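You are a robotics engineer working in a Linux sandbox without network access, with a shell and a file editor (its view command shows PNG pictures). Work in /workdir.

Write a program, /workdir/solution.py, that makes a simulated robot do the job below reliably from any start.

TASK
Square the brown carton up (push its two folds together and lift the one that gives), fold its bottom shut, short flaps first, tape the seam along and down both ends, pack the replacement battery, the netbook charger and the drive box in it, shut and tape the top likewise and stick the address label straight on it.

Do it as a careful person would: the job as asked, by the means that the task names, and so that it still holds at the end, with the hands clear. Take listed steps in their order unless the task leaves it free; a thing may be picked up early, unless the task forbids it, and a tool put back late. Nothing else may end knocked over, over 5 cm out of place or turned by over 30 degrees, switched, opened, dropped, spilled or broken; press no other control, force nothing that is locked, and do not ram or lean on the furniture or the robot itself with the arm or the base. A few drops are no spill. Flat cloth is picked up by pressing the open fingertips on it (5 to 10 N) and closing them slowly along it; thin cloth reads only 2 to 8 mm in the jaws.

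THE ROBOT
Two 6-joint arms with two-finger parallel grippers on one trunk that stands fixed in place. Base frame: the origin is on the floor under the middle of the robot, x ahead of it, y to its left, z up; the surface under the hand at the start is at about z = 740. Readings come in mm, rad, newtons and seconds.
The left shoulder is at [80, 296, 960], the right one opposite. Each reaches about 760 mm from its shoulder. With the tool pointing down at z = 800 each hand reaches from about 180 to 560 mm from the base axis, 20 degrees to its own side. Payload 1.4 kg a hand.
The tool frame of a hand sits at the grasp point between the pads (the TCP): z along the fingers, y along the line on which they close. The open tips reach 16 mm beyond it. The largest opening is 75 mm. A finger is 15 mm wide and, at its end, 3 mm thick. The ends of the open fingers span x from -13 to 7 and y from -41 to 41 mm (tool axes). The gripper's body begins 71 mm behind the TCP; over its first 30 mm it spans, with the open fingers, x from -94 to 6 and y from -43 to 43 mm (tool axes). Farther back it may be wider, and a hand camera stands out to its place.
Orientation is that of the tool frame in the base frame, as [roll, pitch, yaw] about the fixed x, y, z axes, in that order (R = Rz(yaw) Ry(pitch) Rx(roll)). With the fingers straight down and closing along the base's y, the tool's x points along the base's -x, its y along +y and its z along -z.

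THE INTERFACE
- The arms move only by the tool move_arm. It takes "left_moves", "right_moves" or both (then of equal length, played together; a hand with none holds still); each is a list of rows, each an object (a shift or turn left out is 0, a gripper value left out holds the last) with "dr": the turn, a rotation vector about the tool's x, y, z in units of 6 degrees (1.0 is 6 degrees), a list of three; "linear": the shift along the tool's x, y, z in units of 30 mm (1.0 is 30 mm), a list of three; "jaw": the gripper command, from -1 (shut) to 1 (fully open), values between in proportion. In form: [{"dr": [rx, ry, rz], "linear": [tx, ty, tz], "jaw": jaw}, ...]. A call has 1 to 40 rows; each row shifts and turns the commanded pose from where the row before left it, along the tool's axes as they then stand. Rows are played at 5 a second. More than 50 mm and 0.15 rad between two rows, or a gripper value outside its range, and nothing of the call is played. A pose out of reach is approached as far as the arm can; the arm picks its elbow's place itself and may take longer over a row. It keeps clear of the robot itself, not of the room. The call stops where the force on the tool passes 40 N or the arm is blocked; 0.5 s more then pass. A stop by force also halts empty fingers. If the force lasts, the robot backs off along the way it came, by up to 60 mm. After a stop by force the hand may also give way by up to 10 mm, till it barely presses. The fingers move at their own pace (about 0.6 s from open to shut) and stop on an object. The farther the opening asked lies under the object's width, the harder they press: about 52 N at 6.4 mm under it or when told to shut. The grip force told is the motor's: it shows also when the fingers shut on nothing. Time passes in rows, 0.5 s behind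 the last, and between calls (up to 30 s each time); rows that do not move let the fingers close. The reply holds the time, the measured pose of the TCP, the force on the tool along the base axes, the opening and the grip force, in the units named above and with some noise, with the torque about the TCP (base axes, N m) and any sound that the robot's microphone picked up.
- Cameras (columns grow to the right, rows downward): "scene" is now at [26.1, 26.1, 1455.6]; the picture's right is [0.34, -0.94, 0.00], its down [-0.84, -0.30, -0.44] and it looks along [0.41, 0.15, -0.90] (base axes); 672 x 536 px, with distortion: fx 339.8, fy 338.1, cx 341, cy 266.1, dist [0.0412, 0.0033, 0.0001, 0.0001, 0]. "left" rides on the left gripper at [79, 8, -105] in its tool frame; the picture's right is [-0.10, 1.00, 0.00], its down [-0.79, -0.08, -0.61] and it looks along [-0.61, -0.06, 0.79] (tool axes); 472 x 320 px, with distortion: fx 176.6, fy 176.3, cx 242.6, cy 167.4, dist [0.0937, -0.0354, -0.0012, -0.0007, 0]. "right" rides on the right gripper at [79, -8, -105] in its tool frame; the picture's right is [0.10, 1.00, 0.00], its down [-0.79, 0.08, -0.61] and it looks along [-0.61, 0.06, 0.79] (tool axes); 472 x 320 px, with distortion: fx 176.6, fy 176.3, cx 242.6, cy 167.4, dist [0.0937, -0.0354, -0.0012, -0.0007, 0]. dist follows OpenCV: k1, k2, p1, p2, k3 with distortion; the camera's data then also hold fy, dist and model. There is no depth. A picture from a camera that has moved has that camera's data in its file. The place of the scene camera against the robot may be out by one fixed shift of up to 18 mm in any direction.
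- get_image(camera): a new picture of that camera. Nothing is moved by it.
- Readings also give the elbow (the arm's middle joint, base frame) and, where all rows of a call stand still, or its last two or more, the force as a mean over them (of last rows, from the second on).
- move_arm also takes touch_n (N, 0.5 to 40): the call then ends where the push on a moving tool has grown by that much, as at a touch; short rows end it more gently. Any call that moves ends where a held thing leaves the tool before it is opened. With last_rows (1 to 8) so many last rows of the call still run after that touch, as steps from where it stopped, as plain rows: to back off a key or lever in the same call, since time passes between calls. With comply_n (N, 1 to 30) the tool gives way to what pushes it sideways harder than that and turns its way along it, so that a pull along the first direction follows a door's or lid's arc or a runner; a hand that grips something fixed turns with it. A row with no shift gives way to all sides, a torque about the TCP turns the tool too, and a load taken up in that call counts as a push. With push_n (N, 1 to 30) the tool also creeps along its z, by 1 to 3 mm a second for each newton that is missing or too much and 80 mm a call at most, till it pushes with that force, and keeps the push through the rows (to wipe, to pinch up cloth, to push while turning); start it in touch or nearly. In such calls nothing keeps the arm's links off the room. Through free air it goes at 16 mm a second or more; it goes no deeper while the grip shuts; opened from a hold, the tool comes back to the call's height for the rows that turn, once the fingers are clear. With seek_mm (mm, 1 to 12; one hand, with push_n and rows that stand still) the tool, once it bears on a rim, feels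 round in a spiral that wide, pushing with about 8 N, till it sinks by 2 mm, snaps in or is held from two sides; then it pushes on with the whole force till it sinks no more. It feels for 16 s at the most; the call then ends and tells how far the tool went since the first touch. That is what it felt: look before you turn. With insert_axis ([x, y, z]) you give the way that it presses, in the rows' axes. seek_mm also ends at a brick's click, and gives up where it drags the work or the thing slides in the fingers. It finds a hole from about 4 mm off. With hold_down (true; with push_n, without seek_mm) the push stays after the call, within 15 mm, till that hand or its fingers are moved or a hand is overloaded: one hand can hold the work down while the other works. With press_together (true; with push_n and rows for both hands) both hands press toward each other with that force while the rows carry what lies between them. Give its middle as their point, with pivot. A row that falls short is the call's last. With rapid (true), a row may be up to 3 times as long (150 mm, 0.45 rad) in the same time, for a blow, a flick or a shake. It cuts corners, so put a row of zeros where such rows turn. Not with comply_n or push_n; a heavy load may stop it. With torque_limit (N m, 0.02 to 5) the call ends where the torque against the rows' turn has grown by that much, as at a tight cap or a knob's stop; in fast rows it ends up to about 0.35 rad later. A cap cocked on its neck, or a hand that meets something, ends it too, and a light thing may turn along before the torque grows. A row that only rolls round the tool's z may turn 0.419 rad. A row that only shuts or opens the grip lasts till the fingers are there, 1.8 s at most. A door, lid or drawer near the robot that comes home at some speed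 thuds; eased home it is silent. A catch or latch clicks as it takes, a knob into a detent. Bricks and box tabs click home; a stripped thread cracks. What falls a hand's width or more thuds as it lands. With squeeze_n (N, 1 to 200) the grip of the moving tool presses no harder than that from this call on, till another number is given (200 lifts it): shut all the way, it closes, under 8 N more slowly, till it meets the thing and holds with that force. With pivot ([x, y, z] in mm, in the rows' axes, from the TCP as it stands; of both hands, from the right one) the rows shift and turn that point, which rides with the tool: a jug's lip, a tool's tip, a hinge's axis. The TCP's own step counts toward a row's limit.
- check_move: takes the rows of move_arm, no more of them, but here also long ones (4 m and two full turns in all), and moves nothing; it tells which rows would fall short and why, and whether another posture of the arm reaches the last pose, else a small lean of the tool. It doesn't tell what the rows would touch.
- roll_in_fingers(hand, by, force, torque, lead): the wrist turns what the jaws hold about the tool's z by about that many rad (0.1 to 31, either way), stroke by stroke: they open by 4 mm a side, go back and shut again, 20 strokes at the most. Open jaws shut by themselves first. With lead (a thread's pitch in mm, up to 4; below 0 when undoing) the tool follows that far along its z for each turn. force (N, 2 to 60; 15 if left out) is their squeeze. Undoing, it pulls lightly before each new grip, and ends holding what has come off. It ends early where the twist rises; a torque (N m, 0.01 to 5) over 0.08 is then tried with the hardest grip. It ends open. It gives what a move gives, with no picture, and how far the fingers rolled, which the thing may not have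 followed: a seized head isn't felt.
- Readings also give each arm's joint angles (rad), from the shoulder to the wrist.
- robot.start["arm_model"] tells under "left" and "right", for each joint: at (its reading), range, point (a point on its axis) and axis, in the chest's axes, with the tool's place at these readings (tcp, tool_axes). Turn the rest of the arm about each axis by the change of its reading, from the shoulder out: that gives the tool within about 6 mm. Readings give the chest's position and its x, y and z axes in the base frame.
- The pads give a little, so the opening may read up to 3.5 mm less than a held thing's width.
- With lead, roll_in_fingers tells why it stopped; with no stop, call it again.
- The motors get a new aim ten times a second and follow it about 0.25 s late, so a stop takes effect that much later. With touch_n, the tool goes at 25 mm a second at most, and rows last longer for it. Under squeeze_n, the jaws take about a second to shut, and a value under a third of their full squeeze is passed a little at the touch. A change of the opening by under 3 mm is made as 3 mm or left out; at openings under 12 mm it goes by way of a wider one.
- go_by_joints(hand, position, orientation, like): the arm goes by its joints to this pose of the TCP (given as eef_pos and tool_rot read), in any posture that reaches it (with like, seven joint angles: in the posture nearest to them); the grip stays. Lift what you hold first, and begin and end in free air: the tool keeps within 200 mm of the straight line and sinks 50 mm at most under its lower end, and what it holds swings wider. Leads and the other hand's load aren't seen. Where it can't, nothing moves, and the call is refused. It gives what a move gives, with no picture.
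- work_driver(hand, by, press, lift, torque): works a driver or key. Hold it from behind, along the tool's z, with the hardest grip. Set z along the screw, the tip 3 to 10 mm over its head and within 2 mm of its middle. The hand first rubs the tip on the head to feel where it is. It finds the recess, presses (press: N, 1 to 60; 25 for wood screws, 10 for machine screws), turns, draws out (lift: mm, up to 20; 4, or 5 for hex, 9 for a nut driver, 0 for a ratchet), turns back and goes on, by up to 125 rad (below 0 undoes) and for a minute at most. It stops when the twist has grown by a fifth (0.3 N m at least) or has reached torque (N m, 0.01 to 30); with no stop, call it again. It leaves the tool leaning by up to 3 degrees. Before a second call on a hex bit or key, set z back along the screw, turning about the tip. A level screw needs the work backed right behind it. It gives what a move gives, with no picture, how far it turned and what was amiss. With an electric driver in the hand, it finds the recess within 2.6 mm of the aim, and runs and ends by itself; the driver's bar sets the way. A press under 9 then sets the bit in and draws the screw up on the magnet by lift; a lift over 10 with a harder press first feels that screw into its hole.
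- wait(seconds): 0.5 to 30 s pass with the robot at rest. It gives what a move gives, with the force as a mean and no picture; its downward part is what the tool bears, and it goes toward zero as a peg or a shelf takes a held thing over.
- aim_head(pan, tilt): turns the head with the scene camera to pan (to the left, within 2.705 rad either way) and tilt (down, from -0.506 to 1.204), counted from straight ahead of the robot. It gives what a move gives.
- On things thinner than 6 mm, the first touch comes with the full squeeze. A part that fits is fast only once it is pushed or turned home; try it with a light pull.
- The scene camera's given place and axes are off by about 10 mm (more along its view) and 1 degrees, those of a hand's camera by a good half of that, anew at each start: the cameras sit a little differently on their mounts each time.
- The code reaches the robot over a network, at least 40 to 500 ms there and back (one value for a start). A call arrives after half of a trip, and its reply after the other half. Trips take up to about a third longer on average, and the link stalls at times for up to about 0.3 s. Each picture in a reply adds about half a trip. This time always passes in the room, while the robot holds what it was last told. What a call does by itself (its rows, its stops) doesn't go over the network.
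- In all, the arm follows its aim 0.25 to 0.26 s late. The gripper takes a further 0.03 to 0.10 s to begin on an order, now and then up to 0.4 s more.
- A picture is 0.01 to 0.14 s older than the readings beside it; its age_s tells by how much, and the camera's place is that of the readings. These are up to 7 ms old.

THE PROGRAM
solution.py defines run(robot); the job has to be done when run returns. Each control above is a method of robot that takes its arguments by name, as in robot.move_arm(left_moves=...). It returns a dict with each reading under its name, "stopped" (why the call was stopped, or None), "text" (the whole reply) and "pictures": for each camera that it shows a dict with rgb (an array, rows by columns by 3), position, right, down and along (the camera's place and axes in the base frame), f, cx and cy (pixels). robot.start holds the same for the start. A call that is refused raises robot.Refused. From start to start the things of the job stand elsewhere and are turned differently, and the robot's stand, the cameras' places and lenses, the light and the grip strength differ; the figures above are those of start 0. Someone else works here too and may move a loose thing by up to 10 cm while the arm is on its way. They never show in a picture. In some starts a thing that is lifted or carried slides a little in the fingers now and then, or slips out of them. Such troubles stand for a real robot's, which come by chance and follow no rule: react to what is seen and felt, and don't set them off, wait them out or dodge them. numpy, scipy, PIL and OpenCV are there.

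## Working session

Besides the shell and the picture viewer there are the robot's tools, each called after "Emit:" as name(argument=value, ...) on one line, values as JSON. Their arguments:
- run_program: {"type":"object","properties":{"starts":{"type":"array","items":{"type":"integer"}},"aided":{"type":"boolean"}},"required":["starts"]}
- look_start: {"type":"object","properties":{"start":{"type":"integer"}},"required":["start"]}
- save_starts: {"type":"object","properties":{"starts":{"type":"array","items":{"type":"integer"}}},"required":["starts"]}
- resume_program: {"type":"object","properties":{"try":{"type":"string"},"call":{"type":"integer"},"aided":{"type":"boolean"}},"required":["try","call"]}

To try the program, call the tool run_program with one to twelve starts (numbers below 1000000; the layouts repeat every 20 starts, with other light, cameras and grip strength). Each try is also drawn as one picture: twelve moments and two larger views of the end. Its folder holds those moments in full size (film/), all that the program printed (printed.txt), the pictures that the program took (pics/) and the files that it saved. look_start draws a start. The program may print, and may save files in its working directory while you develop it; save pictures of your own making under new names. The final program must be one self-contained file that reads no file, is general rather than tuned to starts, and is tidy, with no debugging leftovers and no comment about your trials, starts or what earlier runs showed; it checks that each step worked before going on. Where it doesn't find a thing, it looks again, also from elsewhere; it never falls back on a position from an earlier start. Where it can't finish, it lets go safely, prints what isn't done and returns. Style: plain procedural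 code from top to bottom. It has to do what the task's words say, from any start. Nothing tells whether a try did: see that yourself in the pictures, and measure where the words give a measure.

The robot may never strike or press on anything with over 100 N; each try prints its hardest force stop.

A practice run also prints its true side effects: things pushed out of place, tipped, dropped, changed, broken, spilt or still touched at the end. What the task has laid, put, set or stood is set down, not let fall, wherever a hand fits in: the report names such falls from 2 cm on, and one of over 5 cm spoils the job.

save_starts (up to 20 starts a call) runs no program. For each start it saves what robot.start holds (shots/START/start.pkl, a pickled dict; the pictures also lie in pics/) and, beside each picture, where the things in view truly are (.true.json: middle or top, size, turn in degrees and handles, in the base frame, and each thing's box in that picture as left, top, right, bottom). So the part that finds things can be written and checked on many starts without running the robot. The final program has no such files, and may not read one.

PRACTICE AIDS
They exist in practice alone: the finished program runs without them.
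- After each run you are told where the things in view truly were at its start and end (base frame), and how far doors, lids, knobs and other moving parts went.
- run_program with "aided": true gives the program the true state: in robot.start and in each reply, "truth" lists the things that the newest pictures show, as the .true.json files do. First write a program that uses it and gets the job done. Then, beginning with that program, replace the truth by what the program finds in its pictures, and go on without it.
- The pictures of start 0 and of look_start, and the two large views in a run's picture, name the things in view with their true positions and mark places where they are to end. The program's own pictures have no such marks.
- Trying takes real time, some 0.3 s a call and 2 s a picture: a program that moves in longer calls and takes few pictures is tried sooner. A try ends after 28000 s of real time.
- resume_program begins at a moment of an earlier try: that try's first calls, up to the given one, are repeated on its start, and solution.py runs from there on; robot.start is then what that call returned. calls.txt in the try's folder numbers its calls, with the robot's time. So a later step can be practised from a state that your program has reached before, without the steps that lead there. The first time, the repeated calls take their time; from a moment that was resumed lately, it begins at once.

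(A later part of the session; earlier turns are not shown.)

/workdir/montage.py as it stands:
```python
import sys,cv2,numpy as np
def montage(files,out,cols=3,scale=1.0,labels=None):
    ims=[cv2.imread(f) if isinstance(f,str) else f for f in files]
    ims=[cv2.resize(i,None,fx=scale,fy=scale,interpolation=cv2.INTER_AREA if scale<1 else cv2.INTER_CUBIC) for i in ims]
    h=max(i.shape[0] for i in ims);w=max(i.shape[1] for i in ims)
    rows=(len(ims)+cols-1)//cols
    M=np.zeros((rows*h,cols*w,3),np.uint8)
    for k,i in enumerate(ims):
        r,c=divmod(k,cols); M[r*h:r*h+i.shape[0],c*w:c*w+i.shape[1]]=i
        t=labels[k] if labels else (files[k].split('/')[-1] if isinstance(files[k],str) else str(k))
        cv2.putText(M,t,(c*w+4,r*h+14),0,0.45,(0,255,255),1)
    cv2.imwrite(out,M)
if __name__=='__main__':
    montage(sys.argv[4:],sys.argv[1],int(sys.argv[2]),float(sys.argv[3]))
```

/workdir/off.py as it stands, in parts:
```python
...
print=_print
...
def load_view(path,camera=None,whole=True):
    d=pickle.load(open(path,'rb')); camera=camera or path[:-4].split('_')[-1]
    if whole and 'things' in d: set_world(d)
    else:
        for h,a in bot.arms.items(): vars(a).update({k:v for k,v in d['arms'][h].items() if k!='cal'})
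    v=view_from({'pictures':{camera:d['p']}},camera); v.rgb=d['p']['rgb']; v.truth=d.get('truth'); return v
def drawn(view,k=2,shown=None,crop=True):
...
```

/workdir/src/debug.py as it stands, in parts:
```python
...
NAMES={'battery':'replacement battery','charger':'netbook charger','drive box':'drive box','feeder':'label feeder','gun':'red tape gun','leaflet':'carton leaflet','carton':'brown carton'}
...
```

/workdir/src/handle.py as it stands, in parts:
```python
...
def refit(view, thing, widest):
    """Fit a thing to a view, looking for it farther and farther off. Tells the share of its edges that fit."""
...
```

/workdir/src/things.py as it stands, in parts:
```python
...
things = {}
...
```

```bash
cd /workdir && sed -n '/===== 11/,$p' runs/104_start127/log.txt | cut -c1-200 | head -80; cat src/fold.py
```

```text
===== 11 fold the top's short flaps t 1578.7
   fit leaflet scene 0.66 [725.5  91.7 -90.5]
tools 25 [ 5.  0. -9.] [-9.  0. -5.] [-5. -0. -9.] [ 9.  0. -5.]
state [393.7  61.3 251.9  94.    2.3   1.6  13.5  -2.1  -2.6]
#737 swept c [398.  49. 787.] 71.0 n [  0   0 100] lw:87
    l p [433.2 181.8 901.2] err [ 1.   3.  -0.5] [0.4 0.5 0.8] felt [ 0.3 -0.5 -0.3] F [9. 1. 0.] w 40.0
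    r p [352.9 -60.4 901.6] err [-2.4 -4.  -0.1] [-0.7 -0.1 -0.6] felt [-0.   0.9 -0.8] F [-4. -5. -2.] w 39.1
#741 sh30 c [398.  49. 787.] 71.0 n [  0   0 100] ltf:33 lw:87 rtf:29
     [29.5 28.2] [-1.9 -3.9 -1.7] [ 4.  1. -1.] [ 0.9  4.9 -2.2] [-5. -1. -3.]
#744 sh50 c [398.  49. 787.] 71.0 n [  0   0 100] ltf:53 lw:87 rtf:51
     [49.8 47.1] [-2.6 -2.9 -2.9] [ 3. -2. -2.] [ 0.2  2.8 -2.3] [-5.  0. -4.]
#754 sh140 c [398.  49. 787.] 71.0 n [  0   0 100] ltf:146 lw:87 rtf:138
     [138.3 139.6] [ 1.8  3.5 -4.2] [ 1. -4.  4.] [-0.9 -3.2 -3. ] [-4.  0. -1.]
#756 sh148 c [398.  49. 787.] 71.0 n [  0   0 100] ltf:146 lw:87 rtf:138
     [140.  145.8] [ 2.7  4.4 -6.2] [-1. -9.  8.] [-1.5 -4.5 -2.2] [-1.  6.  2.]
#758 sh148 c [398.  49. 787.] 71.0 n [  0   0 100] ltf:146 lw:87 rtf:138
     [140.  146.6] [ 2.7  4.6 -5.9] [-1. -9.  8.] [-1.5 -4.8 -2.3] [-2.  5.  1.]
#762 off c [398.  49. 787.] 71.0 n [  0   0 100] ltf:88 lw:87 rtf:82
#763 done c [398.  49. 787.] 71.0 n [  0   0 100] ltf:88 lw:87 rtf:82
== checkpoint 12 call 763
===== 12 fold the top's long flaps t 1642.8
   fit leaflet scene 0.70 [724.9  91.5 -90.3]
drag [392.6  58.6 252. ] [410.  60. 170.] left -1.0 1.0 0.0 0.0 112 10
#777 dragged c [396.  50. 787.] 71.0 n [  0   0 100] ltf:88 lw:87 rtf:82
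    l p [333.6  78.  880.1] err [-6.8  2.5 -1.9] [ 1.   1.7 -0.2] felt [ 1.1 -0.4  0.2] F [2. 0. 3.] w 0.0
   fit carton scene 0.31 0.69 [357.3  72.6 251.2  94.   78.   86.4  23.3  -2.   -4. ]
drag [357.3  72.6 251.2] [410.  60. 170.] left -1.0 1.0 0.0 0.0 122 11
   fit carton scene 0.64 0.66 [357.1  72.4 251.6  94.   78.   86.1  23.   -1.5  -4.2]
#795 dragged c [360.  64. 787.] 70.0 n [  0   0 100] ltf:88 lw:87 rtf:82
    l p [302.5  93.4 877.6] err [-5.1  3.9 -4.4] [ 0.7  1.  -0.4] felt [0.2 0.4 2.1] F [ 1. -1.  2.] w 0.0
   fit carton scene 0.30 0.69 [323.6  85.7 250.   94.   77.3  86.2  30.7  -2.   -3.1]
drag [323.6  85.7 250. ] [410.  60. 170.] left -1.0 1.0 0.0 0.0 132 12
#811 dragged c [330.  77. 788.] 69.0 n [  0   0 100] ltf:88 lw:87 rtf:82
    l p [270.8 109.1 877.1] err [-8.6  7.3 -4.9] [1.6 2.  0.4] felt [ 0.9 -0.5  1.2] F [ 1. -1.  2.] w 0.0
   fit carton scene 0.33 0.64 0.64 0.64 [291.2 100.4 248.9  94.   77.   85.9  40.2  -3.   -4.4]
drag [291.2 100.4 248.9] [410.  60. 170.] left -1.0 1.0 0.0 0.0 142 13
#827 dragged c [298.  92. 788.] 69.0 n [  0   0 100] ltf:88 lw:87 rtf:82
    l p [245.7 120.3 881.2] err [-7.7  5.3 -0.8] [ 1.1  1.7 -0.1] felt [ 1.  -1.  -0.9] F [ 4. -3. -0.] w 0.0
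   fit carton scene 0.61 0.71 [270.6 107.1 247.3  94.   76.9  84.8  47.6  -3.7  -3.8]
drag [270.6 107.1 247.3] [410.  60. 170.] left -1.0 1.0 0.0 0.0 152 14
#840 dragged c [278.  98. 788.] 67.0 n [  0   0 100] ltf:88 lw:87 rtf:82
    l p [234.3 123.5 881.5] err [-3.   2.5 -0.5] [ 0.5  1.  -0.2] felt [ 0.5 -0.6 -0.8] F [-4.  2. -2.] w 0.0
drag [270.6 106.9 247.1] [410.  60. 170.] left -1.0 1.0 0.0 0.0 152 14
#855 dragged c [278.  99. 788.] 67.0 n [  0   0 100] ltf:88 lw:87 rtf:82
    l p [237.6 120.6 881. ] err [-0.4 -0.  -1. ] [ 0.2 -0.   0.3] felt [0.  0.1 0.3] F [ 3. -1.  0.] w 0.0
   fit carton scene 0.63 0.69 [269.8 107.3 246.8  94.   76.9  83.9  50.8  -3.5  -4.4]
Trouble: the carton could not be slid to its place
drag [269.8 107.1 246.9] [410.  60. 170.] left -1.0 1.0 0.0 0.0 152 14
#871 dragged c [278.  99. 788.] 67.0 n [  0   0 100] ltf:88 lw:87 rtf:82
    l p [235.6 122.1 881.6] err [-2.4  1.4 -0.4] [ 0.6  0.5 -0.6] felt [ 0.2 -0.5 -1. ] F [-4.  3. -1.] w 0.0
drag [270.2 107.  247. ] [410.  60. 170.] left -1.0 1.0 0.0 0.0 152 14
#887 dragged c [278.  99. 788.] 67.0 n [  0   0 100] ltf:88 lw:87 rtf:82
    l p [236.2 122.4 881.3] err [-2.   1.7 -0.7] [ 0.2  0.5 -0.1] felt [0.2 0.2 0.4] F [ 2. -3.  0.] w 0.0
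drag [270.  107.1 247. ] [410.  60. 170.] left -1.0 1.0 0.0 0.0 152 14
#904 dragged c [278.  99. 788.] 67.0 n [  0   0 100] ltf:88 lw:87 rtf:82
    l p [238.  121.4 882.5] err [0.3 0.6 0.5] [-0.2 -0.2  0.1] felt [0.  0.  0.1] F [ 3. -4.  1.] w 0.0
drag [270.1 107.6 247. ] [410.  60. 170.] left -1.0 1.0 0.0 0.0 152 14
#916 dragged c [278.  99. 788.] 67.0 n [  0   0 100] ltf:88 lw:87 rtf:82
    l p [237.6 120.4 881.3] err [-0.3 -0.8 -0.7] [-0.2 -0.1 -0.7] felt [0.  0.2 0.6] F [-1.  0.  2.] w 0.0
   fit carton scene 0.62 0.63 0.61 0.62 [269.7 107.2 246.7  94.   76.5  83.   51.4  -3.6  -4.1]
drag [269.7 107.2 246.7] [410.  60. 170.] left -1.0 1.0 0.0 0.0 152 14
   fit carton scene 0.63 0.27 0.63 [268.5 107.3 245.9  94.   76.5  82.7  53.   -5.7  -4.8]
#931 dragged c [278.  99. 788.] 67.0 n [  0   0 100] ltf:88 lw:87 rtf:82
    l p [237.8 121.2 882.1] err [-0.7  0.5  0.1] [-0.   0.1 -0.7] felt [ 0.1  0.  -0.1] F [ 3. -4.  1.] w 0.0
   fit carton scene 0.61 0.61 0.61 0.61 [268.6 107.4 246.7  94.   76.3  82.5  52.4  -4.6  -4.4]
drag [268.6 107.4 246.7] [410.  60. 170.] left -1.0 1.0 0.0 0.0 152 14
#945 dragged c [278.  99. 788.] 67.0 n [  0   0 100] ltf:88 lw:87 rtf:82
    l p [237.3 122.6 882. ] err [-0.6  2.  -0. ] [0.4 0.6 1. ] felt [ 0.1 -0.2 -0.5] F [-4.  1. -2.] w 0.0
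Trouble: the carton could not be slid to its place
   fit carton scene 0.59 0.59 0.59 [268.3 107.6 246.6  94.   76.3  81.5  61.7  -4.5  -4.4]
drag [268.3 107.6 246.6] [410.  60. 170.] left -1.0 1.0 0.0 0.0 152 14
#962 dragged c [278.  99. 788.] 67.0 n [  0   0 100] ltf:88 lw:87 rtf:82
    l p [241.6 117.5 882.8] err [ 0.1 -1.7  0.8] [-0.2 -0.3 -0.1] felt [-0.2  0.  -0.4] F [ 2.  1. -2.] w 0.0
   fit carton scene 0.58 0.60 0.58 0.58 [268.  108.  246.5  94.   76.4  81.   70.5  -4.8  -3.9]
drag [268.  108.  246.5] [410.  60. 170.] left -1.0 1.0 0.0 0.0 152 14
   fit carton scene 0.62 0.30 0.64 [268.5 107.4 245.9  94.   76.   81.   72.5  -4.8  -4.6]
#978 dragged c [278.  99. 788.] 67.0 n [  0   0 100] ltf:88 lw:87 rtf:82
    l p [242.8 120.6 881.2] err [-1.1  2.1 -0.8] [ 0.3  0.6 -0.2] felt [ 0.4 -0.2  0.1] F [-1.  0. -0.] w 0.0
drag [270.1 107.7 246.8] [410.  60. 170.] left -1.0 1.0 0.0 0.0 152 14
#993 dragged c [278.  99. 788.] 67.0 n [  0   0 100] ltf:88 lw:87 rtf:82

# ---------------------------------------------------------------- folding the flaps
# In the frame of the standing carton, x runs along the seam. Flaps 0 and 1 are the short ones, 2 and 3 the long ones.

SHANK = np.r_[2:6, 8:20]
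BROKEN = 52         # how far a short flap is bent at first


def sprung_back(angle):
    """Where a flap comes to rest after it has been folded to an angle."""
    return np.clip(0.654 * (angle - 11), 0, 90)


def on_flap(rim, flap, angle):
    """Where the fingertips bear on a flap that is folded in by an angle."""
    hinge, inward, _ = hinges(rim)[flap]
    along, onward = flap_axes(inward, angle)
    return hinge + along * np.interp(angle, [0, 90, 135], [58, 50, 54] if flap < 2 else [56, 50, 50]) - onward * 4


def behind(rim, flap, angle, off=4):
    """Where the fingertips back the carton: low on a flap that still stands, else on the wall under it."""
    hinge, inward, _ = hinges(rim)[flap]
    return hinge - inward * off + (flap_axes(inward, angle)[0] * 16 if angle < 35 else -Z * 10)


def ranked_tools(arm, state, stages, best_way, R=tools((0, 15, 30, 45, 60, 72))):
    """Orientations for the fingers in the carton's frame, best first, their scores and the arm's balls.

    Each stage is the carton's parts and the place of the fingertips, which alone may touch it."""
    cost = 13 * size(R[:, :, 2] - unit(best_way))
    ease = np.full(len(R), 30.0)
    for parts, point in stages:
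        R, cost, ease = (a[ease > 0] for a in (R, cost, ease))
        pose = placed(state, tip_pose(point, R))
        gap = thing_gap(body(arm, joints_for(arm, *pose)[0], 0), SimpleNamespace(model=parts, state=state))
        ease = np.min([ease, ease_of(arm, pose, ("table",), NOBODY, 0, ITEMS + ("carton",)), 10 + 3 * gap[:, SHANK].min(1), gap[:, 20:].min(1)], axis=0)
    best = np.argsort(cost - ease)[:min(25, (ease > 0).sum())]
    poses = placed(state, tip_pose(np.array([point for _, point in stages]), R[best, None]))
    return R[best], (ease - cost)[best], body(arm, joints_for(arm, *poses)[0], 0)


def best_pair(left, right):
    """The score and the orientations of the best pair out of two rankings, with the arms clear of each other."""
    if not len(left[0]) or not len(right[0]):
        return -99, None
    gap = ball_gap(left[2][:, None], right[2])
    gap[..., :12] += 12
    score = (left[1][:, None] + right[1] + np.minimum(left[1][:, None], right[1])) / 3 + np.minimum(gap.min((2, 3)) - 45, 0)
    i, k = np.unravel_index(score.argmax(), score.shape)
    return score[i, k], (left[0][i], right[0][k])


def flaps_by_hand(state, flaps):
    """Two opposite flaps, the left hand's first."""
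    return sorted(flaps, key=lambda flap: -(frame_of(state)[1] @ hinges(0)[flap][0])[1])


def square_on(flap):
    """Orientations in which both open fingers meet a short flap alike."""
    inward = hinges(0)[flap][1]
    return np.array([tool_axes(inward * lean - Z, inward * camera_side) for lean in (0.6, 0.85) for camera_side in (1, -1)])


def folding_ease(states, rim):
    """How well the hands reach the short flaps square on, for each of the carton's states."""
    states = np.c_[states[:, :2], states[:, 2] % 180]
    return np.min([np.max([least_ease(arm, states, [tip_pose(on_flap(rim, flap, angle), R) for angle in (-20, 45, 148)], 40)
                           for R in square_on(flap)], axis=0) for arm, flap in zip(bot.arms.values(), (1, 0))], axis=0)


def short_flap_tools(state):
    """Until its bottom is taped the carton shears away from any push that is not square on."""
    rankings = []
    for arm, flap in zip(bot.arms.values(), flaps_by_hand(state, (0, 1))):
        stages = [(standing([state[3], max(a, 0), max(a, 0), 0, 0, 0]), on_flap(state[3], flap, a)) for a in (90, -20, 0, 45, 135)]
        rankings.append(ranked_tools(arm, state, stages, hinges(0)[flap][1] * 0.6 - Z, square_on(flap)))
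    return best_pair(*rankings)


def long_flap_tools(state):
    rankings = []
    for arm, flap in zip(bot.arms.values(), flaps_by_hand(state, (2, 3))):
        fold = [(standing([state[3], 90, 90, max(a, 0) * (flap == 2), max(a, 0) * (flap == 3), 0]), on_flap(state[3], flap, a)) for a in (-20, 0, 90)]
        anvil = [(standing([state[3], 90, 90, 0, 0, 0]), behind(state[3], flap, angle)) for angle in (50, 50, 0)]
        rankings.append(ranked_tools(arm, state, fold + anvil if arm.side == "left" else anvil + fold, hinges(0)[flap][1] - Z * 0.8))
    return best_pair(*rankings)


def folding_place(rim):
    """A place on the way from the work place to the robot's middle where the short flaps can be folded."""
    states = states_between(bot.work, vec(370, np.clip(bot.work[1], -60, 60), 90), 16)
    clear = room_for(states, balls_of([part(Z * 40, (113, 73, 40), CARD)]))[0]
    return states[np.argmax([min(short_flap_tools(np.r_[state, rim])[0], gap, 16) - k / 3 for k, (state, gap) in enumerate(zip(states, clear))])]


def drag(goal):
    """Pinch an upright long flap and slide the standing carton to a goal."""
    carton = things["carton"]
    side, camera_side, lean, shift = grid_of((1, -1), (1, -1), range(-40, 41, 10), (-60, 0, 60)).T
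    for _ in range(6):
        inset = 48 * np.sin(np.radians(carton.state[np.where(side > 0, 7, 6)]))
        grips = np.c_[shift, side * (71.5 - inset), 0 * side + carton.state[3] + 48], turn(Y, lean) @ tool_axes(-Z, X * camera_side[:, None])
        goal = facing(carton.state, goal)
        if apart(carton.state, goal) < 12:
            return
        states, options = way_round(carton.state, goal, 16), []
        for arm in bot.arms.values():
            ease = ease_of(arm, placed(states[:, None], raised(grips, 42)), (), NOBODY, 36, ITEMS + ("carton",))
            ease[0] = np.min([ease_of(arm, placed(carton.state, raised(grips, z)), ("carton",), NOBODY, 36) for z in (0, 55)], axis=0)
            ease = np.minimum.accumulate(ease)
            score = (ease > 3).sum(0) * 10 + ease[-1].clip(0, 12) - np.abs(lean) / 20 - np.abs(shift) / 30
            options.append((score.max(), arm, score.argmax(), states[(ease[:, score.argmax()] > 3).sum() - 1]))
        score, arm, k, end = max(options, key=lambda option: option[0])
        print('drag',carton.state[:3],end,arm.side,side[k],camera_side[k],lean[k],shift[k],round(score),len(states))
        if score < 15:
            break
        grip = grips[0][k], grips[1][k]
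        clear(swept(carton.state, end, (113, 73, 30)))
        park(other(arm))
        arm.jaw = 36
        reach(arm, placed(carton.state, raised(grip, 55)))
        if not still_there("carton"):
            continue
        go(arm, *placed(carton.state, grip), step=8)
        settle(arm)
        set_jaw(arm, 0, squeeze_n=30)
        if 0.5 < arm.width < 8:
            follow((arm, [placed(state, raised(grip, 2)) for state in way_round(carton.state, end)]), learn=False)
            if lag(arm) < 15:
                settle(arm)
            carton.state[:3] = end
        cshow('dragged',DBG.aid); brief(arm)
        set_jaw(arm, 36)
        let_off(arm, Z * 55)
        locate("carton")
    raise Trouble("the carton could not be slid to its place")


def pinch_ease(arm, state, flap, grips):
    """How well each grip bends a short flap in and leaves it again."""
    hinge, inward, _ = hinges(state[3])[flap]
    others = SimpleNamespace(state=state, model=[piece for k, piece in enumerate(standing(state[3:])) if k // 3 != flap])
    ease = []
    for angle, drawn in ((0, 50), (0, 0), (30, 0), (30, 50), (BROKEN, 0)):
        poses = placed(state, within((hinge, turn(np.cross(Z, inward), angle)), backed(grips, drawn)))
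        ease += [ease_of(arm, poses, (), NOBODY, 36, ("carton",)), thing_gap(body(arm, joints_for(arm, *poses)[0], 36), others).min(-1) + 4]
    return np.min(ease, axis=0)


def break_flap(flap):
    """Pinch a short flap and bend it in between the long ones. Until that is done the open carton shears away from any push."""
    carton = things["carton"]
    camera_side, lean, shift = grid_of((1, -1), range(-48, 49, 8), range(-48, 49, 12)).T
    grips = np.c_[0 * shift, shift, 0 * shift + 50], turn(X, lean) @ tool_axes(-Z, Y * camera_side[:, None])
    scores = {side: pinch_ease(arm, carton.state, flap, grips).clip(None, 18) - np.abs(lean) / 15 - np.abs(shift) / 20 for side, arm in bot.arms.items()}
    arm = bot.arms[max(SIDES, key=lambda side: scores[side].max())]
    k = scores[arm.side].argmax(); print('break',flap,arm.side,[s.max().round() for s in scores.values()],camera_side[k],lean[k],shift[k])
    if scores[arm.side].max() < -6:
        return drag(folding_place(carton.state[3]))
    hinge, inward, _ = hinges(carton.state[3])[flap]
    rest = sprung_back(BROKEN)
    poses = [placed(carton.state, within((hinge, turn(np.cross(Z, inward), angle)), picked(grips, k)))
             for angle in np.r_[np.linspace(carton.state[4 + flap], BROKEN, 18), np.linspace(BROKEN, rest, 8)]]
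    park(other(arm))
    arm.jaw = 36
    reach(arm, backed(poses[0], 50))
    if not still_there("carton"):
        return
    go(arm, *poses[0], step=8, learn=False)
    set_jaw(arm, 0, squeeze_n=40); cshow('pinched',DBG.aid); brief(arm)
    if 0.5 < arm.width < 8:
        press(arm, poses[:18], -Z * 3); cshow('bent',DBG.aid); brief(arm)
        press(arm, poses[18:], np.zeros(3))
        carton.state[4 + flap] = rest
    set_jaw(arm, 36)
    go(arm, *backed(arm.goal, 50), step=10, learn=False); cshow('broken',DBG.aid)
    locate("carton")


def tip_path(state, R, points):
    return [placed(state, tip_pose(point, R)) for point in points]


def flap_move(arm, state, flap, R, last, angle):
    """The move that takes a flap on from one angle to the next, with the push that it is felt to need."""
    inward = frame_of(state)[1] @ hinges(0)[flap][1]
    before, after = np.interp([last, angle], *(([state[4 + flap], 45 + max(state[4 + flap], 0) * 0.6], [0, 5.6]) if flap < 2 else ([0, 18, 30], [0, 8.5, 7.5])))
    push = turn(np.cross(Z, inward), angle - last) @ (0.75 * felt(arm) + 0.25 * before * flap_axes(inward, last)[1])
    along, onward = flap_axes(inward, angle)
    push = push + (after - before) * onward - along * (push @ along) / 2
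    return arm, tip_path(state, R, [on_flap(state[3], flap, a) for a in np.linspace(last, angle, 4)[1:]]), push * min(1, 14 / size(push))


def come_to_flaps(choose, flaps, jaw):
    """Bring the fingers before two opposite flaps. Tells the arm, its flap and its orientation for each."""
    carton = things["carton"]
    for _ in range(4):
        score, pair = choose(carton.state)
        if score < 4 or flaps != (0, 1):
            drag(folding_place(carton.state[3]) if flaps == (0, 1) else bot.work)
            score, pair = choose(carton.state)
        print('tools',round(score),*[x for R in pair for x in ((R[:,2]*10).round(),(R[:,0]*10).round())])
        hands = list(zip(bot.arms.values(), flaps_by_hand(carton.state, flaps), pair))
        for arm, flap, R in hands:
            arm.jaw = jaw
            travel(arm, placed(carton.state, tip_pose(on_flap(carton.state[3], flap, -28), R)))
        settle(*bot.arms.values())
        if still_there("carton"):
            return hands
    raise Trouble("the carton does not stay in its place")


def leave_flaps(hands):
    follow(*[(arm, line(arm.goal, raised(backed(arm.goal, 55), 25))) for arm, _, _ in hands], learn=False)


def fold_short_flaps():
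    """Fold both short flaps far in at once, or down on what is packed, so that they spring back to level."""
    carton = things["carton"]
    for flap in (0, 1) * 3:
        if carton.state[3] > 120 and carton.state[4 + flap] < 14:
            break_flap(flap)
    hands = come_to_flaps(short_flap_tools, (0, 1), 40)
    state = carton.state
    first = int(np.clip(min(state[4:6]), 0, 80) // 10 * 10)

    def sweep(angles):
        follow(*[(arm, tip_path(state, R, [on_flap(state[3], flap, a) for a in angles(flap)]), np.zeros(3)) for arm, flap, R in hands],
               learn=False, rest=0)

    sweep(lambda flap: np.linspace(-22, first, 5 + first // 6))
    reached, going = np.zeros(2), hands; print('state',state); cshow('swept',DBG.aid); [brief(a) for a,_,_ in hands]
    angles = list(range(first, 141, 10)) + [148, 148]
    for last, angle in zip(angles, angles[1:]):
        if not going or follow(*[flap_move(arm, state, flap, R, last, angle) for arm, flap, R in going], learn=False):
            break
        for arm, flap, _ in going:
            reached[flap] = angle - max(lag(arm) - 4, 0)
        if angle in (30,50,140,148): cshow('sh%d'%angle,DBG.aid); print('    ',reached,*[x for a,_,_ in hands for x in (felt(a),(pose_of(a)[0]-a.goal[0]).round())])
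        going = [hand for hand in going if lag(hand[0]) < (25 if angle < 125 else 11)]
        if len(going) < 2 and angle < 125:
            break
    call("wait", seconds=1)
    state[4:6] = np.maximum(state[4:6], sprung_back(reached))
    sweep(lambda flap: np.linspace(reached[flap] - 8, max(reached[flap] - 90, -20), 9))
    leave_flaps(hands)
    cshow('off',DBG.aid)
    return min(reached) > 128


def crease(hand, backer, far):
    """Fold a long flap to an angle, with the other hand behind the carton."""
    (arm, flap, R), (anvil, opposite, anvil_R), state = hand, backer, things["carton"].state
    angles = [a for a in (0, 5, 10, 15, 21, 27, 34, 44, 55, 65, 75, 85, 92, 92) if min(state[4 + flap], 40) - 6 < a <= far]
    before, at = tip_path(state, R, [on_flap(state[3], flap, angles[0] + a) for a in (-25, 0)])
    slope = np.tan(np.radians(state[4 + opposite] + 8)) if state[4 + opposite] < 35 else 0.1
    near, backing = tip_path(state, anvil_R, [behind(state[3], opposite, state[4 + opposite], off) for off in (20, 4)])
    inward = frame_of(state)[1] @ hinges(0)[flap][1]
    follow((arm, line(arm.goal, before, 10)), (anvil, line(anvil.goal, near, 10)))
    settle(arm, anvil)
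    follow((arm, line(before, at, 6)), (anvil, line(near, backing, 6)))
    for last, angle in zip(angles, angles[1:]):
        move = flap_move(arm, state, flap, R, last, angle)
        went = not follow(move, (anvil, [backing], -(inward + Z * slope) * max(move[2] @ inward, 0)), learn=False) and lag(arm) < 24
        if angle in(15,34,55): cshow('lg%d'%angle,DBG.aid); print('    ',*[x for a in (arm,anvil) for x in (felt(a),(pose_of(a)[0]-a.goal[0]).round())])
        if not went:
            break
    if went and far > 90:
        call("wait", seconds=2)
    state[4 + flap] = went * np.interp(far, [34, 92], [16, 53])
    path = tip_path(state, R, [on_flap(state[3], flap, a) for a in np.linspace(angle, state[4 + flap] - 20, 7)[1:]])
    follow((arm, path, np.zeros(3)), (anvil, [backing] * 4 + line(backing, near, 8), np.zeros(3)), learn=False)
    cshow('off',DBG.aid)


def fold_long_flaps():
    """Crease the long flaps so that they stay half shut.

    A push on a stiff flap tips the empty carton unless it is backed as high up, so there the first flap is only broken
    until the second is done. A flap that catches on the edge of a short one is free once the other has pressed that down."""
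    first, second = sorted(come_to_flaps(long_flap_tools, (2, 3), 0), key=lambda hand: hand[1])
    state = things["carton"].state
    for hand, backer, far in ((first, second, 34 if state[3] > 120 else 92), (second, first, 92), (first, second, 92)):
        if state[4 + hand[1]] < far * 0.45:
            crease(hand, backer, far)
    leave_flaps((first, second))
    return min(state[6:8]) > 41
```

```bash
cd /workdir && ls runs/104_start127 | grep -E "^v(7[5-9]|80)" | tr '\n' ' '; grep -n "^drag\|dragged" -A1 runs/104_start127/log.txt | grep -v "^--" | head -12 | cut -c1-170; sed -n '/^76[3-9]\|^77[0-9]\|^78[0-3]/p' runs/104_start127/calls.txt | cut -c1-150; ls runs/104_start127/pics | tail -120 | head -30 | tr '\n' ' '; cat t88.py
```

```text
v768_scene.pkl v768_scene.png v772_scene.pkl v772_scene.png v782_scene.pkl v782_scene.png v789_scene.pkl v789_scene.png v800_scene.pkl v800_scene.png v805_scene.pkl v805_scene.png 114:drag [360.2 -31.5 -67.2] [410.  60. -10.] left -1.0 -1.0 -20.0 0.0 121 11
115:#293 dragged c [412.  48. 858.] -10.0 n [   0   -1 -100] bbf:-3 lw:87
116-    l p [397.1  -9.2 951.1] err [-0.7 -0.2  0.1] [-0.2  0.3 -0.1] felt [0. 0. 0.] F [-2.  2. -4.] w 2.8
268:drag [400.8  28.4 252.7] [400.8  58.4 252.7] left -1.0 1.0 0.0 0.0 52 4
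269:#656 dragged c [402.  51. 788.] 73.0 n [  2  -1 100] lw:87
270-    l p [332.   79.4 884.4] err [ 0.1 -0.4  0.4] [-0.1  0.1  0.2] felt [-0.  -0.  -0.2] F [ 0.  0. -5.] w 2.8
312:drag [392.6  58.6 252. ] [410.  60. 170.] left -1.0 1.0 0.0 0.0 112 10
313:#777 dragged c [396.  50. 787.] 71.0 n [  0   0 100] ltf:88 lw:87 rtf:82
314-    l p [333.6  78.  880.1] err [-6.8  2.5 -1.9] [ 1.   1.7 -0.2] felt [ 1.1 -0.4  0.2] F [2. 0. 3.] w 0.0
316:drag [357.3  72.6 251.2] [410.  60. 170.] left -1.0 1.0 0.0 0.0 122 11
317-   fit carton scene 0.64 0.66 [357.1  72.4 251.6  94.   78.   86.1  23.   -1.5  -4.2]
318:#795 dragged c [360.  64. 787.] 70.0 n [  0   0 100] ltf:88 lw:87 rtf:82
763 1643.4 s get_image
764 1650.5 s move_arm
765 1651.9 s move_arm
766 1658.7 s move_arm
767 1660.0 s wait
768 1660.2 s get_image
769 1667.5 s move_arm
770 1668.9 s move_arm
771 1670.1 s wait
772 1670.4 s get_image
773 1673.1 s move_arm
774 1674.5 s move_arm
775 1675.9 s move_arm
776 1678.2 s move_arm
777 1678.5 s get_image
778 1679.9 s move_arm
779 1682.5 s move_arm
780 1689.3 s move_arm
781 1690.5 s wait
782 1690.8 s get_image
783 1697.9 s move_arm
695_scene.json 695_scene.png 700_right.json 700_right.png 711_right.json 711_right.png 719_right.json 719_right.png 726_left.json 726_left.png 737_scene.json 737_scene.png 743_left.json 743_left.png 759_left.json 759_left.png 760_scene.json 760_scene.png 763_scene.json 763_scene.png 770_scene.json 770_scene.png 772_scene.json 772_scene.png 776_scene.json 776_scene.png 779_scene.json 779_scene.png 789_scene.json 789_scene.png exec(open('off.py').read())
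ims=[]
for f in sys.argv[2:]:
    v=load_view(f); t=things[sys.argv[1]]; print(refit(v,t,0),t.state,[ (x['centre'],x['yaw']) for x in v.truth if sys.argv[1] in x['name']][:1]); ims.append(drawn(v,2,[t],False))
cv2.imwrite('tmp/m.png',np.hstack(ims))
```

```bash
cd /workdir && cat off.py; sed -n 1,223p src/vision.py; python t88.py carton runs/104_start127/v768_scene.pkl runs/104_start127/v789_scene.pkl
```

```text
for f in open('/workdir/parts.txt').read().split()+['debug']: exec(open(f'/workdir/src/{f}.py').read())
print=_print
import sys,glob
from montage import montage
bot.arms={s:SimpleNamespace(side=s,bias=np.zeros(6),drive=np.zeros(6),cal=np.zeros(15),load=None,held=None,holds=(),push=np.zeros(3),point=TIP,jaw=40.,width=40.,q=vec(-0.95,0,1.25,1.2,np.pi/2,0)) for s in SIDES}
L,R=bot.arms['left'],bot.arms['right']
def load_view(path,camera=None,whole=True):
    d=pickle.load(open(path,'rb')); camera=camera or path[:-4].split('_')[-1]
    if whole and 'things' in d: set_world(d)
    else:
        for h,a in bot.arms.items(): vars(a).update({k:v for k,v in d['arms'][h].items() if k!='cal'})
    v=view_from({'pictures':{camera:d['p']}},camera); v.rgb=d['p']['rgb']; v.truth=d.get('truth'); return v
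def drawn(view,k=2,shown=None,crop=True):
    im=cv2.resize(view.rgb[:,:,::-1],None,fx=k,fy=k,interpolation=cv2.INTER_CUBIC); mask=open_pixels(view); pose=camera_pose(view); U=[]
    cs=cv2.findContours((cv2.resize(mask,None,fx=k,fy=k)>.99).astype('u1'),cv2.RETR_LIST,cv2.CHAIN_APPROX_SIMPLE)[0]; cv2.drawContours(im,cs,-1,(255,0,255),1)
    for t in shown or things.values():
        m=edge_marks(view,t,mask,3); e=edge_errors(view,pose,parts_of(t),m)
        for u,e_,w in zip(m.pixels+m.normal*e[:,None],e,m.weight):
            u=(u+.5)*k-.5; U.append(u); cv2.circle(im,tuple((u*16).astype(int)),14,(0,255,0) if abs(e_)<1 and w>.2 else (0,0,255),-1,cv2.LINE_AA,4)
    if crop and U: lo=np.maximum(np.min(U,0)-25,0).astype(int); hi=(np.max(U,0)+25).astype(int); im=im[lo[1]:hi[1],lo[0]:hi[0]]
    return im
def truth_of(run):
    T={}
    for f in sorted(glob.glob(f'/workdir/runs/{run}/*.pkl')):
        for t in pickle.load(open(f,'rb')).get('truth') or []: T[t['name']]=t
    return T

# ---------------------------------------------------------------- seeing

# How brightness, green / blue and red / green change from a part of each kind to what lies round it.
CONTRAST = np.array([(1.2, 0.6, 0.6), (-1.3, 0, 0), (0.8, 11, -18), (0.2, 0.6, -2), (0, 1.8, -0.5), (-2.5, 1.5, 0), (0, -1, -4.5)])


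def view_from(reply, camera):
    picture = reply["pictures"][camera]
    rgb = cv2.GaussianBlur(picture["rgb"].astype(np.float32), (0, 0), 0.7) + 8
    view = SimpleNamespace(
        camera=camera, f=vec(picture["f"], picture.get("fy", picture["f"])), c=vec(picture["cx"], picture["cy"]),
        dist=np.array(picture.get("dist", [0.0] * 5)), position=np.array(picture["position"], float),
        axes=Rot.from_matrix(axes_of(picture["right"], picture["down"], picture["along"])).as_matrix(),
        colours=np.dstack([rgb.mean(2), np.log(rgb[..., 1] / rgb[..., 2]), np.log(rgb[..., 0] / rgb[..., 1])]),
        arms={side: (arm.q + flex(arm, arm.q), arm.width) for side, arm in bot.arms.items()}, nudge=np.zeros(6))
    if camera in SIDES:
        p, R = forward(camera, bot.arms[camera].q)[:2]
        view.position, view.axes = (view.position - p) @ R, R.T @ view.axes
    return view


def look(camera):
    call("wait", seconds=0.5)
    return view_from(call("get_image", camera=camera), camera)


def shifted(pose, by):
    return pose[0] + by[:3], Rot.from_rotvec(by[3:]).as_matrix() @ pose[1]


def camera_pose(view):
    if view.camera == "scene":
        return shifted((view.position, view.axes), bot.scene_cal + view.nudge)
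    cal = bot.arms[view.camera].cal
    p, R = true_pose(view.camera, view.arms[view.camera][0], cal)
    position, axes = shifted((view.position, view.axes), cal[9:])
    return shifted((p + R @ position, R @ axes), view.nudge)


def project(view, pose, points):
    d = (points - pose[0]) @ pose[1]
    x, y = np.moveaxis(d[..., :2] / np.maximum(d[..., 2:], 1e-3), -1, 0)
    k1, k2, p1, p2, k3 = view.dist
    r2 = np.minimum(x * x + y * y, 3.0)
    g = 1 + r2 * (k1 + r2 * (k2 + r2 * k3))
    bent = np.stack([x * g + 2 * p1 * x * y + p2 * (r2 + 2 * x * x), y * g + p1 * (r2 + 2 * y * y) + 2 * p2 * x * y], -1)
    return np.where(x[..., None] ** 2 + y[..., None] ** 2 < 4, view.c + view.f * bent, -99)


def sample(image, pixels, blank=0):
    at = pixels.reshape(-1, 2).astype(np.float32)
    padded = np.resize(at, (len(at) // 1000 + 1, 1000, 2))
    values = cv2.remap(image, padded, None, cv2.INTER_LINEAR, borderValue=blank)
    return values.reshape((-1,) + image.shape[2:])[:len(at)].reshape(pixels.shape[:-1] + image.shape[2:])


def hit_distance(eye, rays, box):
    """How far along unit rays a box is met (infinite where it is not)."""
    start, way = (eye - box[0]) @ box[1], rays @ box[1] + 1e-9
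    a, b = (-box[2] - start) / way, (box[2] - start) / way
    enter, leave = np.minimum(a, b).max(-1), np.maximum(a, b).min(-1)
    return np.where((enter < leave) & (leave > 0), enter, np.inf)


def open_pixels(view):
    """1 where the robot itself is not in the picture, else 0."""
    rows, columns = view.colours.shape[:2]
    grid = np.dstack(np.meshgrid(np.arange(1.5, columns, 4), np.arange(1.5, rows, 4)))
    flat = cv2.undistortPoints(((grid - view.c) / view.f).reshape(-1, 1, 2), np.eye(3), view.dist)[:, 0]
    eye, axes = camera_pose(view)
    rays = unit(np.c_[flat, np.ones(len(flat))]) @ axes.T
    balls = np.vstack([body(bot.arms[side], q, width, holds=()) for side, (q, width) in view.arms.items()])
    to = balls[:, :3] - eye
    balls, to = balls[size(to) > balls[:, 3] + 25], to[size(to) > balls[:, 3] + 25]
    clear = (rays @ to.T < np.sqrt(size(to) ** 2 - (balls[:, 3] + 2) ** 2)).all(1) & np.isinf(hit_distance(eye, rays, CHEST))
    mask = cv2.resize(clear.reshape(grid.shape[:2]).astype(np.float32), (columns, rows))
    return cv2.erode(mask, np.ones((7, 7)), borderValue=0)


def silhouette(piece, eye, spacing):
    """Points round a part as it is seen from the eye, with the outward direction at each."""
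    middle, axes, half, _, bevel = piece
    a = np.radians(np.arange(5.625, 360, 11.25))
    ring = np.c_[np.cos(a), np.sin(a)] * bevel + np.sign(np.c_[np.cos(a), np.sin(a)]) * (half[:2] - bevel)
    corners = middle + np.vstack([np.c_[ring, np.full(len(a), z)] for z in (-half[2], half[2])]) @ axes.T
    d = (corners - eye) @ tool_axes(middle - eye, vec(0.6, 0.7, 0.3))
    hull = cv2.convexHull((1000 * d[:, :2] / np.maximum(d[:, 2:], 1)).astype(np.float32), returnPoints=False)[:, 0]
    start, edge = corners[hull], corners[np.roll(hull, -1)] - corners[hull]
    ends = np.cumsum(size(edge))
    at = np.arange(spacing / 2, ends[-1], spacing)
    i = np.searchsorted(ends, at)
    points = start[i] + edge[i] * (1 - (ends[i] - at) / size(edge[i]))[:, None]
    outward = unit(np.cross(edge[i], points - eye))
    return points, outward * np.sign(((points - middle) * outward).sum(1))[:, None]


def outline(parts, eye, spacing, others=(), inner=False):
    """Visible edge points of a thing's parts: the points, their outward directions and the number of their part.

    Edges of card that are seen against other card count only if inner is set; then it is also told which these are."""
    points, outward = zip(*[silhouette(piece, eye, spacing) for piece in parts])
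    number = np.repeat(np.arange(len(parts)), [len(p) for p in points])
    points, outward = np.vstack(points), np.vstack(outward)
    kinds, faces = (np.array([piece[i] for piece in parts])[number] for i in (3, 1))
    rays, far = unit(points + 4 * outward - eye), size(points - eye)
    keep, within = kinds != UNSEEN, np.zeros(len(points), bool)
    for k, piece in enumerate(list(parts) + list(others)):
        met = hit_distance(eye, rays, (piece[0], piece[1], piece[2] - piece[4] * vec(0.12, 0.12, 0)))
        met[number == k] = np.inf
        flush = (np.abs(faces[:, :, 2] @ piece[1][:, 2]) > 0.95) & (met < far + 25)
        alike = (kinds == piece[3]) & np.isfinite(met)
        keep &= np.where(alike, inner & (kinds == CARD) & ~flush & (met > far - 5), met > far - 1)
        within |= alike
    return (points[keep], outward[keep], number[keep], within[keep])[:3 + inner]


def contrast(view, pose, parts, points, outward, number, mask, wood=None):
    """How much the picture looks like an edge at each point, from -1 to 1, and how far the point is in view."""
    narrow = np.array([piece[2][:2].min() for piece in parts])[number, None]
    depth = np.minimum(narrow, 5 + narrow / 14)
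    inside, outside = project(view, pose, points - outward * depth), project(view, pose, points + outward * np.maximum(depth, 6))
    inner, outer = sample(view.colours, inside, 1), sample(view.colours, outside, 1)
    weights, seen = CONTRAST[[parts[k][3] for k in number]], sample(mask, inside)
    fits = [np.clip((differ(inner, around) * weights).sum(-1), -1, 1) for around in (outer, outer if wood is None else wood)]
    return (fits[0] + fits[1]) / 2 * seen, seen


def differ(inner, outer):
    change = outer - inner
    change[..., 0] = np.log(np.maximum(outer[..., 0], 1) / np.maximum(inner[..., 0], 1))
    return change


def wood_colour(view, pose, mask):
    pixels = project(view, pose, np.dstack(np.meshgrid(np.arange(250, 620, 10.0), np.arange(-500, 280, 10.0), TABLE)).reshape(-1, 3))
    pixels = pixels[sample(mask, pixels) > 0.99]
    return np.median(sample(view.colours, pixels), axis=0) if len(pixels) > 600 else None


def other_parts(thing):
    return [piece for t in things.values() if t is not thing for piece in parts_of(t)]


def search(view, thing, xs, ys, yaws):
    """Put the thing at that place within the ranges where the picture fits it best, and tell how well."""
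    pose, mask, best = camera_pose(view), open_pixels(view), (-1.0, thing.state)
    for piece in other_parts(thing):
        cv2.fillConvexPoly(mask, project(view, pose, silhouette(piece, pose[0], 5)[0]).round().astype(np.int32), 0)
    wood = wood_colour(view, pose, mask)
    tiles = [np.array_split(np.arange(*span, 5.0), np.ceil((span[1] - span[0]) / 170)) for span in (xs, ys)]
    for tile in [np.dstack(np.meshgrid(x, y, 0.0)).reshape(-1, 3) for x in tiles[0] for y in tiles[1]]:
        middle = tile.mean(0)
        for yaw in yaws:
            parts = parts_of(thing, np.r_[middle[:2], yaw, thing.state[3:]])
            points, outward, number = outline(parts, pose[0], max(p[2].max() for p in parts) / 5)
            fit, seen = contrast(view, pose, parts, points + (tile - middle)[:, None], outward, number, mask, wood)
            score = fit.sum(1) / np.maximum(seen.sum(1), 0.7 * len(points))
            score[on_table(parts[0][0] + tile - middle) < parts[0][2][:2].min() / 2 - 20] = -1
            if score.max() > best[0]:
                best = score.max(), np.r_[tile[score.argmax(), :2], yaw, thing.state[3:]]
    thing.state = best[1]
    return best[0]


def edge_marks(view, thing, mask, reach):
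    """Where the picture shows the thing's edges, looking up to reach pixels from where they should be."""
    pose, parts = camera_pose(view), parts_of(thing)
    spacing = 4.5 * size(parts[0][0] - pose[0]) / view.f[0]
    edges = outline(parts, pose[0], spacing, other_parts(thing), True)
    points, outward, number, within = (one[sample(mask, project(view, pose, edges[0])) > 0.99] for one in edges)
    pixels = project(view, pose, points)
    along = unit(project(view, pose, points + unit(np.cross(outward, points - pose[0]))) - pixels)
    normal = along[:, ::-1] * vec(1, -1)
    normal *= np.sign(((project(view, pose, points + outward) - pixels) * normal).sum(1))[:, None]
    offsets = np.arange(-reach - 1, reach + 2)
    profile = sum(sample(view.colours, (pixels + k * along)[:, None] + offsets[:, None] * normal[:, None], 1) for k in (-1.5, 0, 1.5)) / 3
    change = profile[:, 2:] - profile[:, :-2]
    change[..., 0] /= maximum_filter1d(profile[..., 0], 9, axis=1)[:, 1:-1] + 1
    strength = (change * CONTRAST[[parts[k][3] for k in number], None].reshape(-1, 1, 3)).sum(-1)
    card = np.array([parts[k][3] == CARD for k in number], bool)
    strength[card] = np.maximum(strength[card] * ~within[card, None], 1.3 * np.abs(change[card, :, 0]))
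    peak = np.pad((strength[:, 1:-1] >= strength[:, :-2]) & (strength[:, 1:-1] >= strength[:, 2:]), ((0, 0), (1, 1)))
    k = np.clip((peak * strength * np.exp(-(offsets[1:-1] / reach) ** 2)).argmax(1), 1, 2 * reach - 1)
    before, top, after = (strength[np.arange(len(k)), k + i] for i in (-1, 0, 1))
    shift = k - reach + np.clip((before - after) / np.minimum(2 * (before - 2 * top + after), -1e-6), -1, 1)
    weight = np.clip((top - 0.08) / 0.25, 0, 1) * peak[np.arange(len(k)), k]
    own = np.array([(point - parts[k][0]) @ parts[k][1] for point, k in zip(points, number)]).reshape(-1, 3)
    return SimpleNamespace(own=own, number=number, pixels=pixels + shift[:, None] * normal, normal=normal, weight=weight)


def edge_errors(view, pose, parts, marks):
    middles, axes = (np.array([p[i] for p in parts])[marks.number] for i in (0, 1))
    return ((project(view, pose, middles + apply(axes, marks.own)) - marks.pixels) * marks.normal).sum(1)


def adjust(views, shown, free, reaches=(6, 4, 3), more=list):
    """Change the free arrays till the edges of the shown things lie where the views have them.

    Each entry of free is (array, expected values, their spread); more gives further errors to make small.
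    Tells the share of edges that fit in each view."""
    expected, spread = (np.concatenate([np.broadcast_to(f[i], f[0].shape) for f in free]) for i in (1, 2))

    def errors(x):
        for (array, _, _), values in zip(free, np.split(expected + x * spread, np.cumsum([len(f[0]) for f in free]))):
            array[:] = values
        parts = [parts_of(thing) for thing in shown]
        return [np.concatenate([edge_errors(view, pose, p, m) for p, m in zip(parts, row)])
                for view, pose, row in zip(views, map(camera_pose, views), marks)] + [np.ravel(more())]

    x = (np.concatenate([f[0] for f in free]) - expected) / spread
    for reach in reaches:
        marks = [[edge_marks(view, thing, mask, reach) for thing in shown] for view, mask in zip(views, map(open_pixels, views))]
        weights = [np.concatenate([m.weight for m in row]) for row in marks] + [np.full(np.size(more()), 30.0)]
        e = np.concatenate(errors(x))
        slope = np.column_stack([(np.concatenate(errors(x + 1e-3 * step)) - e) / 1e-3 for step in np.eye(len(x))])
        change = np.zeros(len(x))
        for scale in np.geomspace(reach, max(0.5, reach / 6), 8):
            w = np.concatenate(weights) / (1 + ((e + slope @ change) / scale) ** 2)
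            change = -np.linalg.solve(slope.T @ (slope * w[:, None]) + np.eye(len(x)), slope.T @ (e * w) + x)
        x = x + change
        left = errors(x)
    return [((np.abs(e) < 1) & (w > 0.2)).sum() / max(len(e), 20) for e, w in zip(left[:-1], weights)]Traceback (most recent call last):
  File "/workdir/t88.py", line 4, in <module>
    v=load_view(f); t=things[sys.argv[1]]; print(refit(v,t,0),t.state,[ (x['centre'],x['yaw']) for x in v.truth if sys.argv[1] in x['name']][:1]); ims.append(drawn(v,2,[t],False))
                                                                         ~^^^^^^^^^^
KeyError: 'centre'
```

```bash
cd /workdir && cat > t88.py <<'EOF'
exec(open('off.py').read())
ims=[]
for f in sys.argv[2:]:
    v=load_view(f); t=things[sys.argv[1]]; print(t.state); print(refit(v,t,125),t.state,[ (x['centre'],x['yaw']) for x in v.truth or [] if x['name']==NAMES[sys.argv[1]]]); im=drawn(v,3,[t],True); raw=drawn.__globals__['cv2'].resize(v.rgb[:,:,::-1],None,fx=3,fy=3,interpolation=cv2.INTER_CUBIC); ims.append(im)
h=max(i.shape[0] for i in ims)
cv2.imwrite('tmp/m.png',np.hstack([np.pad(i,((0,h-i.shape[0]),(0,4),(0,0))) for i in ims]))
EOF
python t88.py carton runs/104_start127/v768_scene.pkl runs/104_start127/v789_scene.pkl runs/104_start127/v805_scene.pkl; sed -n '/^def standing/,/^def /p;/^def hinges/,/^def /p;/^def lying/,/^def /p;/^def flap_axes/,/^def /p' src/things.py
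```

```text
[393.7  61.3 251.9  94.   84.4  88.7  13.5  -2.1  -2.6]
0.6745215028708665 [392.6  58.6 252.   94.   79.7  87.4  20.4  -2.3  -3.6] [([329.0, 69.0, 787.0], 71.0)]
[357.3  72.6 251.2  94.   78.   86.4  23.3  -2.   -4. ]
   fit carton scene 0.64 0.66 [357.1  72.4 251.6  94.   78.   86.1  23.   -1.5  -4.2]
0.6564987577387069 [357.1  72.4 251.6  94.   78.   86.1  23.   -1.5  -4.2] [([295.0, 84.0, 787.0], 71.0)]
[323.6  85.7 250.   94.   77.3  86.2  30.7  -2.   -3.1]
0.7014892046889155 [322.8  85.5 249.8  94.   77.3  85.7  32.   -2.5  -4.4] [([262.0, 99.0, 787.0], 69.0)]
def flap_axes(inward, angle):
    """The way a flap points when it is folded in by an angle, and the way it moves on."""
    c, s = np.cos(np.radians(angle)), np.sin(np.radians(angle))
    return Z * c + inward * s, inward * c - Z * s


DIM = vec(4, 111.5, 71.5, 67, 108, 72, 71, 70, 113)


def hinges(rim):
def hinges(rim):
    """Middle and inward direction of the hinges of the two short and the two long upper flaps."""
    return [(Z * (rim - DIM[0]) - way * DIM[1], way, 0) for way in (X, -X)] + [(Z * rim - way * DIM[2], way, 0) for way in (Y, -Y)]


def standing(state):
def standing(state):
    """The opened carton on end: state is the height of its rim, the angles of its upper flaps and its skew."""
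    rim, skew, parts = state[0], turn(Z, -state[5]), []
    for k, (hinge, inward, _) in enumerate(hinges(rim)):
        hinge, inward = (hinge, skew @ inward) if k < 2 else (skew @ hinge, inward)
        wall = 2 * (hinge[2] - rim + HALF[2])
        panels = [(hinge, *flap_axes(inward, state[1 + k]), DIM[5 + k // 2], DIM[3 + k // 2]), (hinge, -Z, inward, wall, DIM[7 + k // 2]),
                  (hinge - Z * wall, -Z, inward, DIM[5 + k // 2], DIM[3 + k // 2])]
        parts += [part(start + along * length / 2, (length / 2, half, 1.5), CARD, axes=axes_of(along, np.cross(face, along), face))
                  for start, along, face, length, half in panels[:2 + int(rim > 120)]]
    return parts


def lying(state):
def lying(state):
    """The same carton on its side, with the flaps of its state toward -y and the middle of its lowest wall as its place."""
    shift, over = turn(Z, -state[5]) @ Y * 71.5 + Y * 1.5 - Z * (state[0] - HALF[2]), turn(X, 90)
    return [(over @ (middle + shift), over @ axes, *rest) for middle, axes, *rest in standing(state)]


def taped(rim):
```

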